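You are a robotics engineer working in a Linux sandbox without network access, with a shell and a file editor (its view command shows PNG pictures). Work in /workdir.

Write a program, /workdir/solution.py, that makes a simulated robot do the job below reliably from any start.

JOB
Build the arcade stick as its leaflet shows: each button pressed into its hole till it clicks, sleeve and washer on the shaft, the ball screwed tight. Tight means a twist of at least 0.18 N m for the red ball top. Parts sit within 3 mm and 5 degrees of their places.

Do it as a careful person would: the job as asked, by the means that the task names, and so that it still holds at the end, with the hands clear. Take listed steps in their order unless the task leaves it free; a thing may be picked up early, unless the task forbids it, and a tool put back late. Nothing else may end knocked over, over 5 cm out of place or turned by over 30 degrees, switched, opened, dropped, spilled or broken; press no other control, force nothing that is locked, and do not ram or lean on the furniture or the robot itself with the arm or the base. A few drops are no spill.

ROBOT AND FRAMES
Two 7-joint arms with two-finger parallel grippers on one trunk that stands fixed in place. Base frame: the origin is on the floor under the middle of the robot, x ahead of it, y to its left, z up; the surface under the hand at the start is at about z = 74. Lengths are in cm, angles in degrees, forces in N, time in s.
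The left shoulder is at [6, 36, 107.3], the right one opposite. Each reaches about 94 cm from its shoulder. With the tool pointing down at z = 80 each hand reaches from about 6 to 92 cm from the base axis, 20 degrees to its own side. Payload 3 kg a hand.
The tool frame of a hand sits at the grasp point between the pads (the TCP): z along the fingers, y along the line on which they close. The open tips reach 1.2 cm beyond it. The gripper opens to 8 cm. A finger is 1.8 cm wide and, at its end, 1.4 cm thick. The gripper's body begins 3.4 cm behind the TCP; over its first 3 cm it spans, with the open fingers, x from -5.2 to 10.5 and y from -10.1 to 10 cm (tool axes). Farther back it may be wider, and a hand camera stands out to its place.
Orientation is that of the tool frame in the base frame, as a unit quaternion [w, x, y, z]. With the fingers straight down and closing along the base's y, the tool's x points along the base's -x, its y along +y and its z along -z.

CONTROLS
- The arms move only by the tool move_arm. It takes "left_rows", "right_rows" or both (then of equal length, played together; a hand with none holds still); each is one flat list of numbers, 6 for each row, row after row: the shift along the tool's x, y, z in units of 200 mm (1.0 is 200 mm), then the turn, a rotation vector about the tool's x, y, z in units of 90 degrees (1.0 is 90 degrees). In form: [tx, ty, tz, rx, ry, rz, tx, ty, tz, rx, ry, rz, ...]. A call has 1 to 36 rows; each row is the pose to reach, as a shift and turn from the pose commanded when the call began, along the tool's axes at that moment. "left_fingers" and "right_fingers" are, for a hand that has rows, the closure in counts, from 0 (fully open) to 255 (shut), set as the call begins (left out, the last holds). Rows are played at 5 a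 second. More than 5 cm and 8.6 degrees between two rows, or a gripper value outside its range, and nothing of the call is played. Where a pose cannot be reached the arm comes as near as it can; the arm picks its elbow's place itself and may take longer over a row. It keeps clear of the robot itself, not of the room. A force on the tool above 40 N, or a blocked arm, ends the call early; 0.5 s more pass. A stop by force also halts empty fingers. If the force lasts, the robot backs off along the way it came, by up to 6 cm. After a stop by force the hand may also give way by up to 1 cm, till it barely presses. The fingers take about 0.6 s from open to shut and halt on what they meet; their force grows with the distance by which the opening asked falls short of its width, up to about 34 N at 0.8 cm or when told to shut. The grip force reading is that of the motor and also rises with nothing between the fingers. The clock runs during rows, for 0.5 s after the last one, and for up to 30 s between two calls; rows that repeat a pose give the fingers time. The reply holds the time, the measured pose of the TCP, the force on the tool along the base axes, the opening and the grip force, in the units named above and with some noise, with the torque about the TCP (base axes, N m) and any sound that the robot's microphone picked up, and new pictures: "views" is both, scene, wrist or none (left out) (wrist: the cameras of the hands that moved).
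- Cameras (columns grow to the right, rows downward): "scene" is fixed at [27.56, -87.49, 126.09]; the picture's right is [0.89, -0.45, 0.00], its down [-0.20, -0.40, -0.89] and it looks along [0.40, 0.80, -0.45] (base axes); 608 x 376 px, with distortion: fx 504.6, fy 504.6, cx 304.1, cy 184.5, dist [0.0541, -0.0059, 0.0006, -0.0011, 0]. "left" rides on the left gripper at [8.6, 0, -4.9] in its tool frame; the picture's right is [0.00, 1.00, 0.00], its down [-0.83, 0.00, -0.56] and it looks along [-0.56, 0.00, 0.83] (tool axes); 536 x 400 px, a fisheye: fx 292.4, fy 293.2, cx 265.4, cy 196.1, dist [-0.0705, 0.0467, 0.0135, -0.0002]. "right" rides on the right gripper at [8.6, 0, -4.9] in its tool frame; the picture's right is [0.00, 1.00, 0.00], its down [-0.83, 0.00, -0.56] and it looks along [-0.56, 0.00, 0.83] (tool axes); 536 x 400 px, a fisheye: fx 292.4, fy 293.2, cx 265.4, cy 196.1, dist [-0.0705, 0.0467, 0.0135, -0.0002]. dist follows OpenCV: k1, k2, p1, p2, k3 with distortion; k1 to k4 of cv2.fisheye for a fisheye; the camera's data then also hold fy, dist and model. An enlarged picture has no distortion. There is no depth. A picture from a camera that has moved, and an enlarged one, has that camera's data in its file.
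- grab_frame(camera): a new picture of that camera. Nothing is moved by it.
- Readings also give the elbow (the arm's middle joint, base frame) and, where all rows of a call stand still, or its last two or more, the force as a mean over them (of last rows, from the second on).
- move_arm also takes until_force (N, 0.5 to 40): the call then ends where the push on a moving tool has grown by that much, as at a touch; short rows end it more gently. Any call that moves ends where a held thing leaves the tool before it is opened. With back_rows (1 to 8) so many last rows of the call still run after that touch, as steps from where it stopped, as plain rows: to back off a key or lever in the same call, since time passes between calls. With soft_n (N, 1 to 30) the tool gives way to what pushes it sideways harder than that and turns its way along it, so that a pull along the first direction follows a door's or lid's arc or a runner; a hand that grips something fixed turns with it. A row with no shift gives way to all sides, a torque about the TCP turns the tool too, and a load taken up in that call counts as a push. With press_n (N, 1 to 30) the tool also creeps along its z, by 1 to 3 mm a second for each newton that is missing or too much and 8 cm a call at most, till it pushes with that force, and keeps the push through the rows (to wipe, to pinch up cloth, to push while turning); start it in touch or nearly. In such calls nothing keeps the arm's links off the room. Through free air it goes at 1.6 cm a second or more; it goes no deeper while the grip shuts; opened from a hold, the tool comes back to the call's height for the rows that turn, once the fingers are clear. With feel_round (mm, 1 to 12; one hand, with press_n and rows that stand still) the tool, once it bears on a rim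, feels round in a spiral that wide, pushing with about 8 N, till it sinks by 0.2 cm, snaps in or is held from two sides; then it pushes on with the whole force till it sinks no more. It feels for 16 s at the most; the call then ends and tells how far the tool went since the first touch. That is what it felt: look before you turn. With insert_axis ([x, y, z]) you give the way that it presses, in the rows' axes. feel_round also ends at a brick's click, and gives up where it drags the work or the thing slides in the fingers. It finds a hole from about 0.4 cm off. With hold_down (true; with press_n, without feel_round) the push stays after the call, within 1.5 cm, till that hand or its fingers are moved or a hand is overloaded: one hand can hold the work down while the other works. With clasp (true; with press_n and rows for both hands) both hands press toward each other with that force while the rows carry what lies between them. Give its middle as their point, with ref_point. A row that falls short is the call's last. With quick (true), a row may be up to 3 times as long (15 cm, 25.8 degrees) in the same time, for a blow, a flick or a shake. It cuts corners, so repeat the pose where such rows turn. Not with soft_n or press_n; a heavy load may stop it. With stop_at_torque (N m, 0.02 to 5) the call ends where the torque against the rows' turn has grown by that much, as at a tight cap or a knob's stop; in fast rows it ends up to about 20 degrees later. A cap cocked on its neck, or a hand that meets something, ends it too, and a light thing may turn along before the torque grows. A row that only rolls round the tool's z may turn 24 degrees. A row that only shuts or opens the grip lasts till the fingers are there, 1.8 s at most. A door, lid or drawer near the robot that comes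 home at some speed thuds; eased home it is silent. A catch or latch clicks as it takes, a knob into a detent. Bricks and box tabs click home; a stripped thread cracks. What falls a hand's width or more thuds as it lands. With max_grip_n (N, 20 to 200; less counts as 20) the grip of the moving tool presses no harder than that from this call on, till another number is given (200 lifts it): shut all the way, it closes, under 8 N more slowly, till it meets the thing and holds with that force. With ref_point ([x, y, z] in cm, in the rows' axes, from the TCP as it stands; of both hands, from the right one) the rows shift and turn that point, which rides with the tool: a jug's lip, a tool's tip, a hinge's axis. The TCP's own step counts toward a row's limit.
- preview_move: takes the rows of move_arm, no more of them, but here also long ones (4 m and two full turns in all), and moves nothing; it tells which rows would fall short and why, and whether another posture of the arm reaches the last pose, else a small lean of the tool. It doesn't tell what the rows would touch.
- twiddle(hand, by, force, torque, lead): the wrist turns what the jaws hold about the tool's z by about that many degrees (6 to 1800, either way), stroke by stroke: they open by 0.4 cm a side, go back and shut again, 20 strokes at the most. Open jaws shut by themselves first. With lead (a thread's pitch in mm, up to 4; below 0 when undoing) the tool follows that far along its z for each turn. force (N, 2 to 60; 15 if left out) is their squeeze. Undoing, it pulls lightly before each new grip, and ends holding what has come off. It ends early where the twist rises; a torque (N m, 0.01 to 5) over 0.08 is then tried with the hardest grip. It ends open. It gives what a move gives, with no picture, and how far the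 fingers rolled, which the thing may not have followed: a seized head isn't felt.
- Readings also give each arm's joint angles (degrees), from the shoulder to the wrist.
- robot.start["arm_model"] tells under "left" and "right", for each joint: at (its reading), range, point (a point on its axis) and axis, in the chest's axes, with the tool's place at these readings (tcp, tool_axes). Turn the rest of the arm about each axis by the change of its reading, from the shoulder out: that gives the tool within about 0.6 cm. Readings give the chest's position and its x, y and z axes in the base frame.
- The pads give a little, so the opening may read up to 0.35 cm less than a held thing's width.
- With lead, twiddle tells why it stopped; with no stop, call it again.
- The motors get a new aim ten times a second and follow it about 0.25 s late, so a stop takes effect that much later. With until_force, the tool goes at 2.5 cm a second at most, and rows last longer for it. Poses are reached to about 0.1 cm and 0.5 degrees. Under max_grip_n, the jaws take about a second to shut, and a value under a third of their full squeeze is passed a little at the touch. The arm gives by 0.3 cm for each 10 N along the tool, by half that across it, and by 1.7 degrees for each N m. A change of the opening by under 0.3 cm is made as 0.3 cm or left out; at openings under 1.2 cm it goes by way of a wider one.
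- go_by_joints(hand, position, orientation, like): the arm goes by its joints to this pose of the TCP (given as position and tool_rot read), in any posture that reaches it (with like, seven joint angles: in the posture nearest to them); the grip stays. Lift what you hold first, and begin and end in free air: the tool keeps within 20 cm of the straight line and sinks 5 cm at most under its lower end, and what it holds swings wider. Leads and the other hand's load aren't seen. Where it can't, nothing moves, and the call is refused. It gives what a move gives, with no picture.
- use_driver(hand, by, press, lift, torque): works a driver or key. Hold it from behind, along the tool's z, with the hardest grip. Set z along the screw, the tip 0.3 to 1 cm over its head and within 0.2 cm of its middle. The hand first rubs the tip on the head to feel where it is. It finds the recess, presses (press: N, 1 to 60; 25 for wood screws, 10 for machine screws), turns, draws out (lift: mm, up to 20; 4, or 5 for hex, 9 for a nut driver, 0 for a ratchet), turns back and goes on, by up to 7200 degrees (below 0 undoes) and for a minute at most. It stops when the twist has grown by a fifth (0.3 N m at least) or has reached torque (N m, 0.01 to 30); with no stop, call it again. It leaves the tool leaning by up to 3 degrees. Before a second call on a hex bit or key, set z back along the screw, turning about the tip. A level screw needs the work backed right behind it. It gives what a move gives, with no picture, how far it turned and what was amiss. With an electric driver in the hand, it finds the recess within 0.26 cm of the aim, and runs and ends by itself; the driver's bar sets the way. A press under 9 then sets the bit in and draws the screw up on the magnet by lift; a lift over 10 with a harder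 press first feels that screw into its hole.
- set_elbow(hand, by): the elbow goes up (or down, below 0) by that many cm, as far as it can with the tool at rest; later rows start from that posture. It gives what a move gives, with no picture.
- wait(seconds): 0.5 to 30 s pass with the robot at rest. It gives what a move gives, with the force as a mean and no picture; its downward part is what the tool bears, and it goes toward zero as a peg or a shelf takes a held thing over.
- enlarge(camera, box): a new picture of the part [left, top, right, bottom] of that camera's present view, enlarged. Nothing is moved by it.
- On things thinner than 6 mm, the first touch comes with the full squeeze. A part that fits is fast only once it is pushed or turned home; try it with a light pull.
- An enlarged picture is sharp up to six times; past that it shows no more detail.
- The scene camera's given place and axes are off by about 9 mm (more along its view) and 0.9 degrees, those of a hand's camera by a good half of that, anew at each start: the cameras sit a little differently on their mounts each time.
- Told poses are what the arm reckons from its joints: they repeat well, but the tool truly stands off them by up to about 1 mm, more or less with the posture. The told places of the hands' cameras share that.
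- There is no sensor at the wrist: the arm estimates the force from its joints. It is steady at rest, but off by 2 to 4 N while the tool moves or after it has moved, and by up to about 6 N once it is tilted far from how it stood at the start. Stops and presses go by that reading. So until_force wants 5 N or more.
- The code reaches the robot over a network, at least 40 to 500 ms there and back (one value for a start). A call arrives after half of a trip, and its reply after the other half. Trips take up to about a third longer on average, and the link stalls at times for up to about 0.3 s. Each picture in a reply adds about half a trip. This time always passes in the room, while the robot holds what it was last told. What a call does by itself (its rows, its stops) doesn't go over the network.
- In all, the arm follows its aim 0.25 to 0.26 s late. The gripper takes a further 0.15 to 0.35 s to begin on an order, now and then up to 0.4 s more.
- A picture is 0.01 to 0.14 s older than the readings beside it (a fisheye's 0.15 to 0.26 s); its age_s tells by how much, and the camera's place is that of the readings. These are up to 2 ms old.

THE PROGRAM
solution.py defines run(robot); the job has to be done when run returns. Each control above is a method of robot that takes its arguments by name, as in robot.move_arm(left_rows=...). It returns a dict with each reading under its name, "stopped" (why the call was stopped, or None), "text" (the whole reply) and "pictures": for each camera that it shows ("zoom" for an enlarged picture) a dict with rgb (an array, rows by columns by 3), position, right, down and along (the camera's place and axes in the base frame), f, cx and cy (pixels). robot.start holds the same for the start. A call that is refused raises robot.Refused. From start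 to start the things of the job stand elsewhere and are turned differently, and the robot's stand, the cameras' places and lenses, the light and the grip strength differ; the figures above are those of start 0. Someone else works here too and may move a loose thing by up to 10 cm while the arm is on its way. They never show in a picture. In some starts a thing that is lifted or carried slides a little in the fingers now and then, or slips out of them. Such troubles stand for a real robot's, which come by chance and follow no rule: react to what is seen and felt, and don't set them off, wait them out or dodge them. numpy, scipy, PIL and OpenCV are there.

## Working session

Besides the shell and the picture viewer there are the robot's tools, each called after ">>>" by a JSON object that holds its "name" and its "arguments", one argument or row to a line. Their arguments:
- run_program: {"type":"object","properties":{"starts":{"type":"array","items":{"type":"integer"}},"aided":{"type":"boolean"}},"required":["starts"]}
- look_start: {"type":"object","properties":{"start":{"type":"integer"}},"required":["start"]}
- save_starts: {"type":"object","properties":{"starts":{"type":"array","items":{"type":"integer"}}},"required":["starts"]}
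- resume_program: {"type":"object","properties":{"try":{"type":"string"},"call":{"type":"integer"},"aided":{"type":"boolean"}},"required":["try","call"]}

Start 0 reads:
t: 0.0
left_position: [56.76, 14.97, 105.64]
left_tool_rot: [0.0, 0.0, 1.0, 0.0]
left_contact_force: [0.0, 0.0, 0.0]
left_torque: [0.0, 0.0, 0.0]
left_width: 8.0
left_finger_force: 0.0
left_joint angles: [18.2, 1.2, 4.4, 119.3, -0.1, 59.6, 22.6]
left_elbow: [14.22, 32.61, 138.67]
right_position: [50.07, -36.81, 104.56]
right_tool_rot: [-0.001, -0.001, 1.0, 0.0]
right_contact_force: [0.0, 0.0, 0.0]
right_torque: [0.0, 0.0, 0.0]
right_width: 8.0
right_finger_force: 0.0
right_joint angles: [-1.7, -16.6, 0.6, 140.7, 0.2, 56.0, -1.3]
right_elbow: [4.89, -35.91, 139.9]
chest position: [-0.02, 0.01, 107.3]
chest axes: [[1.0, 0.0004, 0.0], [-0.0004, 1.0, 0.0], [0.0, 0.0, 1.0]]
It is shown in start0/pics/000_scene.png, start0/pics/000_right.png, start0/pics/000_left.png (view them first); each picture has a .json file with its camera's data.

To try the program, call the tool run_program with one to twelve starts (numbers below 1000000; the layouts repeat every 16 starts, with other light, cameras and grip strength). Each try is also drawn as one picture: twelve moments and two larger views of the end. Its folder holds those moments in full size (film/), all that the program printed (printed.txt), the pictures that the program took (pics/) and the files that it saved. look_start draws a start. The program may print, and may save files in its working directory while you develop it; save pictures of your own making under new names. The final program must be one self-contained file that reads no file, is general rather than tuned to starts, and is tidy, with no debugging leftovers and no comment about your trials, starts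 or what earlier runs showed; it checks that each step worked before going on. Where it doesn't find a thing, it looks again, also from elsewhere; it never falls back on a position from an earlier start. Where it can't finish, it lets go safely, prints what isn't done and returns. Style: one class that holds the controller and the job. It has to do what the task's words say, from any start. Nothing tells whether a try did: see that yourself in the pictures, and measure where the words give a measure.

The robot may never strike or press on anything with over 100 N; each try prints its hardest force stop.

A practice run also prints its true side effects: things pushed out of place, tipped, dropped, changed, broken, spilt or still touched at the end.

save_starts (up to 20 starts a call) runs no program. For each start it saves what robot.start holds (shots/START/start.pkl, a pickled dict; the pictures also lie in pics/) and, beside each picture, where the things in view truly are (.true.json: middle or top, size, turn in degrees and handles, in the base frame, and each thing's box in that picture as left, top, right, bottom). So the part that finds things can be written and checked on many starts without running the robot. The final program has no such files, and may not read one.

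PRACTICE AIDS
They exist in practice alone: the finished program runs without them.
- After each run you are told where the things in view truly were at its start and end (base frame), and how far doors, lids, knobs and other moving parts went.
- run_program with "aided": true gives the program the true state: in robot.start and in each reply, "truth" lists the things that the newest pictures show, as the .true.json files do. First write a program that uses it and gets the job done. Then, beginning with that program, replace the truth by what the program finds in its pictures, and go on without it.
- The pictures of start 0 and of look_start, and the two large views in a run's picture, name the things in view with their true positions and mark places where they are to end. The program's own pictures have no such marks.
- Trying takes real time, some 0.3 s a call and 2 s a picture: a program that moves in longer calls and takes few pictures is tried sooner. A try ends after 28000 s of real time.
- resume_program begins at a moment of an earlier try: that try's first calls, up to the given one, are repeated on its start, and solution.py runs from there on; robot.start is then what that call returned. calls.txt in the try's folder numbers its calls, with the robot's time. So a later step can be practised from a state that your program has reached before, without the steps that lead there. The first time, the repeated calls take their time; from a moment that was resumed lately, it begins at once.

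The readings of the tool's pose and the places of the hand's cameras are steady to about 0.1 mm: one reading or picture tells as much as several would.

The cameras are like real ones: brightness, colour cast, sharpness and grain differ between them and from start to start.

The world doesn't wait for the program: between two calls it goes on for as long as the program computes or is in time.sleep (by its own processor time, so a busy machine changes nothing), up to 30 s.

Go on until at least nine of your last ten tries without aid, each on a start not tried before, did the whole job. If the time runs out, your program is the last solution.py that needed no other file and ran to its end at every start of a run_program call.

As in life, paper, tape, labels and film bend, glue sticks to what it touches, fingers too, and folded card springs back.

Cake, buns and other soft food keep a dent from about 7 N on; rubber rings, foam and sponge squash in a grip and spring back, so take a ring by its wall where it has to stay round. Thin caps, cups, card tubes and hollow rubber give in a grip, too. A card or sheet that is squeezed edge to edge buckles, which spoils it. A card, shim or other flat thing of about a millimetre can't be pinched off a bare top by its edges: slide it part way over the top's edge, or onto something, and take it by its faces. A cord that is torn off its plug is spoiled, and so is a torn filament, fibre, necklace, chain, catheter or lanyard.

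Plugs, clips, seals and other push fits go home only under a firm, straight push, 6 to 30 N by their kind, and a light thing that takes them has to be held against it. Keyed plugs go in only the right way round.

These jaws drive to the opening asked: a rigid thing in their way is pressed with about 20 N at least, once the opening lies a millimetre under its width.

```bash
cd /workdir; ls -laR . | head -50; cat start0/pics/*.json; nproc; free -g; python3 -c "import cv2, scipy, numpy; print(cv2.__version__, scipy.__version__, numpy.__version__)"
```

```text
.:
total 16
drwxr-xr-x  4 agent agent 4096 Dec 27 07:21 .
drwxr-xr-x 22 root  root  4096 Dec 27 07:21 ..
drwxr-xr-x  2 agent agent 4096 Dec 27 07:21 pics
drwxr-xr-x  3 agent agent 4096 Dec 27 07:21 start0

./pics:
total 8
drwxr-xr-x 2 agent agent 4096 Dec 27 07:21 .
drwxr-xr-x 4 agent agent 4096 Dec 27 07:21 ..

./start0:
total 12
drwxr-xr-x 3 agent agent 4096 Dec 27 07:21 .
drwxr-xr-x 4 agent agent 4096 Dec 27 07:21 ..
drwxr-xr-x 2 agent agent 4096 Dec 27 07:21 pics

./start0/pics:
total 872
drwxr-xr-x 2 agent agent   4096 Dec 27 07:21 .
drwxr-xr-x 3 agent agent   4096 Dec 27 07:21 ..
-rw-r--r-- 1 agent agent    269 Jan  1  1970 000_left.json
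-rw-r--r-- 1 agent agent 269774 Jan  1  1970 000_left.png
-rw-r--r-- 1 agent agent    271 Jan  1  1970 000_right.json
-rw-r--r-- 1 agent agent 285754 Jan  1  1970 000_right.png
-rw-r--r-- 1 agent agent    276 Jan  1  1970 000_scene.json
-rw-r--r-- 1 agent agent 312572 Jan  1  1970 000_scene.png
{"position": [48.14, 15.0, 110.47], "right": [0.0019, 1.0, 0.0008], "down": [0.8273, -0.002, 0.5618], "along": [0.5618, -0.0004, -0.8273], "f": 292.4, "cx": 265.4, "cy": 196.1, "fy": 293.2, "dist": [-0.0705, 0.0467, 0.0135, -0.0002], "model": "fisheye", "age_s": 0.236}{"position": [41.51, -36.85, 109.47], "right": [0.0011, 1.0, -0.0001], "down": [0.8275, -0.0009, 0.5614], "along": [0.5614, -0.0006, -0.8275], "f": 292.4, "cx": 265.4, "cy": 196.1, "fy": 293.2, "dist": [-0.0705, 0.0467, 0.0135, -0.0002], "model": "fisheye", "age_s": 0.2}{"position": [27.56, -87.49, 126.09], "right": [0.8931, -0.4498, 0.0], "down": [-0.2016, -0.4003, -0.8939], "along": [0.4021, 0.7984, -0.4482], "f": 504.6, "cx": 304.1, "cy": 184.5, "fy": 504.6, "dist": [0.0541, -0.0059, 0.0006, -0.0011, 0], "model": "radial", "age_s": 0.023}2
               total        used        free      shared  buff/cache   available
Mem:               3           0           3           0           0           3
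Swap:              0           0           0
4.12.0 1.16.1 2.3.5
```

View /workdir/start0/pics/000_scene.png

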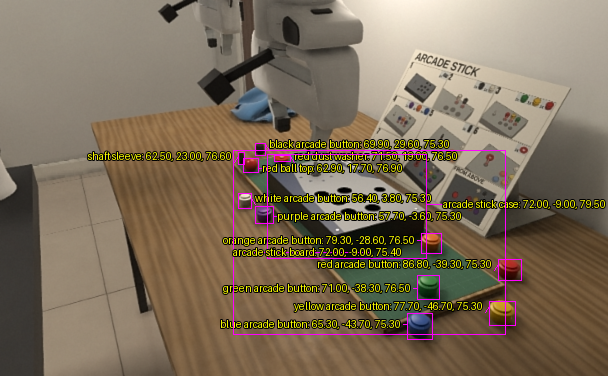

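View /workdir/start0/pics/000_right.png

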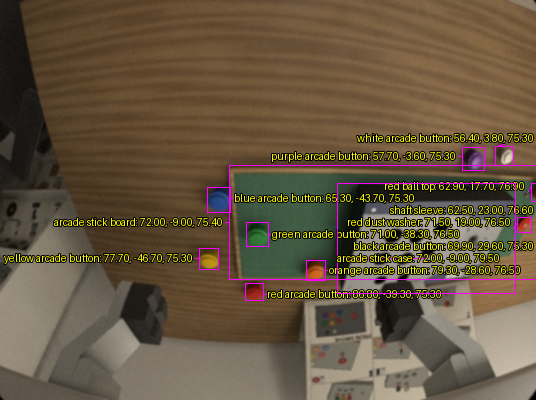

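View /workdir/start0/pics/000_left.png

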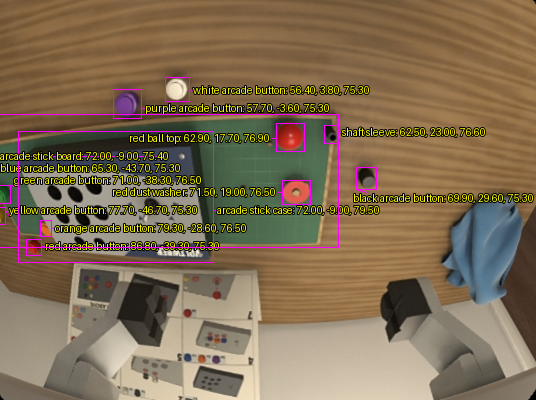

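>>> {"name": "save_starts", "arguments": {
  "starts": [0,1,2,3,4,5,6,7,8,9,10,11,12,13,14,15]
}}

```text
shots/0: start.pkl, pics/000_scene.true.json, pics/000_right.true.json, pics/000_left.true.json
shots/1: start.pkl, pics/000_scene.true.json, pics/000_right.true.json, pics/000_left.true.json
shots/2: start.pkl, pics/000_scene.true.json, pics/000_right.true.json, pics/000_left.true.json
shots/3: start.pkl, pics/000_scene.true.json, pics/000_right.true.json, pics/000_left.true.json
shots/4: start.pkl, pics/000_scene.true.json, pics/000_right.true.json, pics/000_left.true.json
shots/5: start.pkl, pics/000_scene.true.json, pics/000_right.true.json, pics/000_left.true.json
shots/6: start.pkl, pics/000_scene.true.json, pics/000_right.true.json, pics/000_left.true.json
shots/7: start.pkl, pics/000_scene.true.json, pics/000_right.true.json, pics/000_left.true.json
shots/8: start.pkl, pics/000_scene.true.json, pics/000_right.true.json, pics/000_left.true.json
shots/9: start.pkl, pics/000_scene.true.json, pics/000_right.true.json, pics/000_left.true.json
shots/10: start.pkl, pics/000_scene.true.json, pics/000_right.true.json, pics/000_left.true.json
shots/11: start.pkl, pics/000_scene.true.json, pics/000_right.true.json, pics/000_left.true.json
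shots/12: start.pkl, pics/000_scene.true.json, pics/000_right.true.json, pics/000_left.true.json
shots/13: start.pkl, pics/000_scene.true.json, pics/000_right.true.json, pics/000_left.true.json
shots/14: start.pkl, pics/000_scene.true.json, pics/000_right.true.json, pics/000_left.true.json
shots/15: start.pkl, pics/000_scene.true.json, pics/000_right.true.json, pics/000_left.true.json
```

```bash
cd /workdir; ls shots/0 shots/0/pics; cat shots/0/pics/000_scene.true.json; echo; python3 -c "
import pickle
d=pickle.load(open('shots/0/start.pkl','rb'))
for k,v in d.items():
    if k=='pictures':
        for c,p in v.items(): print(c,{a:(b if a!='rgb' else b.shape) for a,b in p.items()})
    else: print(k,':',v)
"
python3 -c "
from PIL import Image
for g in range(2):
    W=Image.new('RGB',(608*2,376*4))
    for i in range(8):
        W.paste(Image.open(f'shots/{g*8+i}/pics/000_scene.png'),((i%2)*608,(i//2)*376))
    W.save(f'pics/m{g}.png')
"
```

```text
shots/0:
pics
start.pkl

shots/0/pics:
000_left.json
000_left.png
000_left.true.json
000_right.json
000_right.png
000_right.true.json
000_scene.json
000_scene.png
000_scene.true.json
{"time_s": 0.0, "things": [{"name": "shaft sleeve", "centre": [62.5, 23.0, 76.6], "size": [1.3, 1.3, 2.7], "yaw": -110.0, "tilt": 0, "foot_top_z": [75.2, 77.9], "box": [238, 152, 244, 164]}, {"name": "red dust washer", "centre": [71.5, 19.0, 76.5], "size": [3.8, 3.8, 0.2], "yaw": -90.0, "tilt": 0, "foot_top_z": [76.4, 76.6], "box": [274, 155, 290, 161]}, {"name": "red arcade button", "centre": [86.8, -39.3, 75.3], "size": [3.3, 3.3, 2.6], "yaw": 64.0, "tilt": 0, "foot_top_z": [74.0, 76.6], "box": [498, 259, 521, 280]}, {"name": "yellow arcade button", "centre": [77.7, -46.7, 75.3], "size": [3.3, 3.3, 2.6], "yaw": 61.0, "tilt": 0, "foot_top_z":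 [74.0, 76.6], "box": [489, 301, 515, 325]}, {"name": "green arcade button", "centre": [71.0, -38.3, 76.5], "size": [3.3, 3.3, 2.6], "yaw": -115.0, "tilt": 0, "foot_top_z": [75.2, 77.8], "box": [417, 275, 439, 299]}, {"name": "blue arcade button", "centre": [65.3, -43.7, 75.3], "size": [3.3, 3.3, 2.6], "yaw": -11.0, "tilt": 0, "foot_top_z": [74.0, 76.6], "box": [407, 313, 432, 339]}, {"name": "orange arcade button", "centre": [79.3, -28.6, 76.5], "size": [3.3, 3.3, 2.6], "yaw": 168.0, "tilt": 0, "foot_top_z": [75.2, 77.8], "box": [421, 233, 441, 253]}, {"name": "purple arcade button", "centre": [57.7, -3.6, 75.3], "size": [3.3, 3.3, 2.6], "yaw": 56.0, "tilt": 0, "foot_top_z": [74.0, 76.6], "box": [255, 206, 273, 223]}, {"name": "white arcade button", "centre": [56.4, 3.8, 75.3], "size": [2.7, 2.7, 2.6], "yaw": -155.0, "tilt": 0, "foot_top_z": [74.0, 76.6], "box": [238, 193, 251, 208]}, {"name": "black arcade button", "centre": [69.9, 29.6, 75.3], "size": [2.7, 2.7, 2.6], "yaw": -160.0, "tilt": 180, "foot_top_z": [74.0, 76.6], "box": [255, 143, 265, 155]}, {"name": "red ball top", "centre": [62.9, 17.7, 76.9], "size": [3.5, 3.5, 3.3], "yaw": 47.0, "tilt": 0, "foot_top_z": [75.2, 78.5], "box": [243, 158, 258, 172]}, {"name": "arcade stick case", "centre": [72.0, -9.0, 79.5], "size": [30.0, 19.0, 8.7], "yaw": -90.0, "tilt": 0, "foot_top_z": [75.2, 83.9], "box": [267, 154, 426, 258]}, {"name": "arcade stick board", "centre": [72.0, -9.0, 75.4], "size": [66.0, 23.0, 2.9], "yaw": -90.0, "tilt": 0, "foot_top_z": [74.0, 76.9], "box": [233, 150, 505, 334]}]}
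stopped : None
text : t: 0.0
left_position: [56.76, 14.97, 105.64]
left_tool_rot: [0.0, 0.0, 1.0, 0.0]
left_contact_force: [0.0, 0.0, 0.0]
left_torque: [0.0, 0.0, 0.0]
left_width: 8.0
left_finger_force: 0.0
left_joint angles: [18.2, 1.2, 4.4, 119.3, -0.1, 59.6, 22.6]
left_elbow: [14.22, 32.61, 138.67]
right_position: [50.07, -36.81, 104.56]
right_tool_rot: [-0.001, -0.001, 1.0, 0.0]
right_contact_force: [0.0, 0.0, 0.0]
right_torque: [0.0, 0.0, 0.0]
right_width: 8.0
right_finger_force: 0.0
right_joint angles: [-1.7, -16.6, 0.6, 140.7, 0.2, 56.0, -1.3]
right_elbow: [4.89, -35.91, 139.9]
chest position: [-0.02, 0.01, 107.3]
chest axes: [[1.0, 0.0004, 0.0], [-0.0004, 1.0, 0.0], [0.0, 0.0, 1.0]]
t : 0.0
left_position : [56.76, 14.97, 105.64]
left_tool_rot : [0.0, 0.0, 1.0, 0.0]
left_contact_force : [0.0, 0.0, 0.0]
left_torque : [0.0, 0.0, 0.0]
left_width : 8.0
left_finger_force : 0.0
left_joint angles : [18.2, 1.2, 4.4, 119.3, -0.1, 59.6, 22.6]
left_elbow : [14.22, 32.61, 138.67]
right_position : [50.07, -36.81, 104.56]
right_tool_rot : [-0.001, -0.001, 1.0, 0.0]
right_contact_force : [0.0, 0.0, 0.0]
right_torque : [0.0, 0.0, 0.0]
right_width : 8.0
right_finger_force : 0.0
right_joint angles : [-1.7, -16.6, 0.6, 140.7, 0.2, 56.0, -1.3]
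right_elbow : [4.89, -35.91, 139.9]
chest position : [-0.02, 0.01, 107.3]
chest axes : [[1.0, 0.0004, 0.0], [-0.0004, 1.0, 0.0], [0.0, 0.0, 1.0]]
scene {'position': array([ 27.56, -87.49, 126.09]), 'right': array([ 0.8931, -0.4498,  0.    ]), 'down': array([-0.2016, -0.4003, -0.8939]), 'along': array([ 0.4021,  0.7984, -0.4482]), 'f': 504.6, 'cx': 304.1, 'cy': 184.5, 'fy': 504.6, 'dist': array([ 0.0541, -0.0059,  0.0006, -0.0011,  0.    ]), 'model': 'radial', 'age_s': 0.023, 'rgb': (376, 608, 3)}
right {'position': array([ 41.51, -36.85, 109.47]), 'right': array([ 1.1e-03,  1.0e+00, -1.0e-04]), 'down': array([ 0.8275, -0.0009,  0.5614]), 'along': array([ 5.614e-01, -6.000e-04, -8.275e-01]), 'f': 292.4, 'cx': 265.4, 'cy': 196.1, 'fy': 293.2, 'dist': array([-0.0705,  0.0467,  0.0135, -0.0002]), 'model': 'fisheye', 'age_s': 0.2, 'rgb': (400, 536, 3)}
left {'position': array([ 48.14,  15.  , 110.47]), 'right': array([1.9e-03, 1.0e+00, 8.0e-04]), 'down': array([ 0.8273, -0.002 ,  0.5618]), 'along': array([ 5.618e-01, -4.000e-04, -8.273e-01]), 'f': 292.4, 'cx': 265.4, 'cy': 196.1, 'fy': 293.2, 'dist': array([-0.0705,  0.0467,  0.0135, -0.0002]), 'model': 'fisheye', 'age_s': 0.236, 'rgb': (400, 536, 3)}
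arm_model : {'left': {'at': [18.18, 1.18, 4.39, 119.28, -0.12, 59.58, 22.64], 'range': [[-164.0, 164.0], [-99.0, 99.0], [-164.0, 164.0], [6.0, 174.0], [-164.0, 164.0], [-33.0, 179.0], [-209.0, 119.0]], 'point': [[6.0, 36.0, 0.0], [6.0, 36.0, 0.0], [6.62, 35.8, 31.59], [14.24, 32.63, 31.42], [48.66, 18.31, 19.07], [48.66, 18.31, 19.07], [56.77, 14.93, 8.36]], 'axis': [[0.0, 0.0, -1.0], [0.3119, 0.9501, 0.0], [-0.0196, 0.0064, -0.9998], [0.3838, 0.9234, -0.0016], [-0.7957, 0.3315, 0.507], [0.3847, 0.923, 0.0002], [0.0006, -0.0005, 1.0]], 'slides': [False, False, False, False, False, False, False], 'tcp': [56.77, 14.93, -1.64], 'tool_axes': [[-1.0, -0.0002, 0.0006], [-0.0002, 1.0, 0.0005], [-0.0006, 0.0005, -1.0]]}, 'right': {'at': [-1.73, -16.65, 0.62, 140.7, 0.17, 56.01, -1.29], 'range': [[-164.0, 164.0], [-99.0, 99.0], [-164.0, 164.0], [6.0, 174.0], [-164.0, 164.0], [-33.0, 179.0], [-209.0, 119.0]], 'point': [[6.0, -36.0, 0.0], [6.0, -36.0, 0.0], [-3.05, -35.73, 30.28], [4.85, -35.88, 32.64], [41.28, -36.65, 17.97], [41.28, -36.65, 17.97], [50.07, -36.84, 7.26]], 'axis': [[0.0, 0.0, 1.0], [0.0302, 0.9995, 0.0], [-0.2864, 0.0086, 0.9581], [0.0199, 0.9998, -0.0031], [0.8284, -0.0182, -0.5599], [0.0215, 0.9998, -0.0007], [-0.0011, -0.0007, -1.0]], 'slides': [False, False, False, False, False, False, False], 'tcp': [50.06, -36.85, -2.74], 'tool_axes': [[-1.0, -0.001, 0.0011], [-0.001, 1.0, -0.0007], [-0.0011, -0.0007, -1.0]]}}
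```

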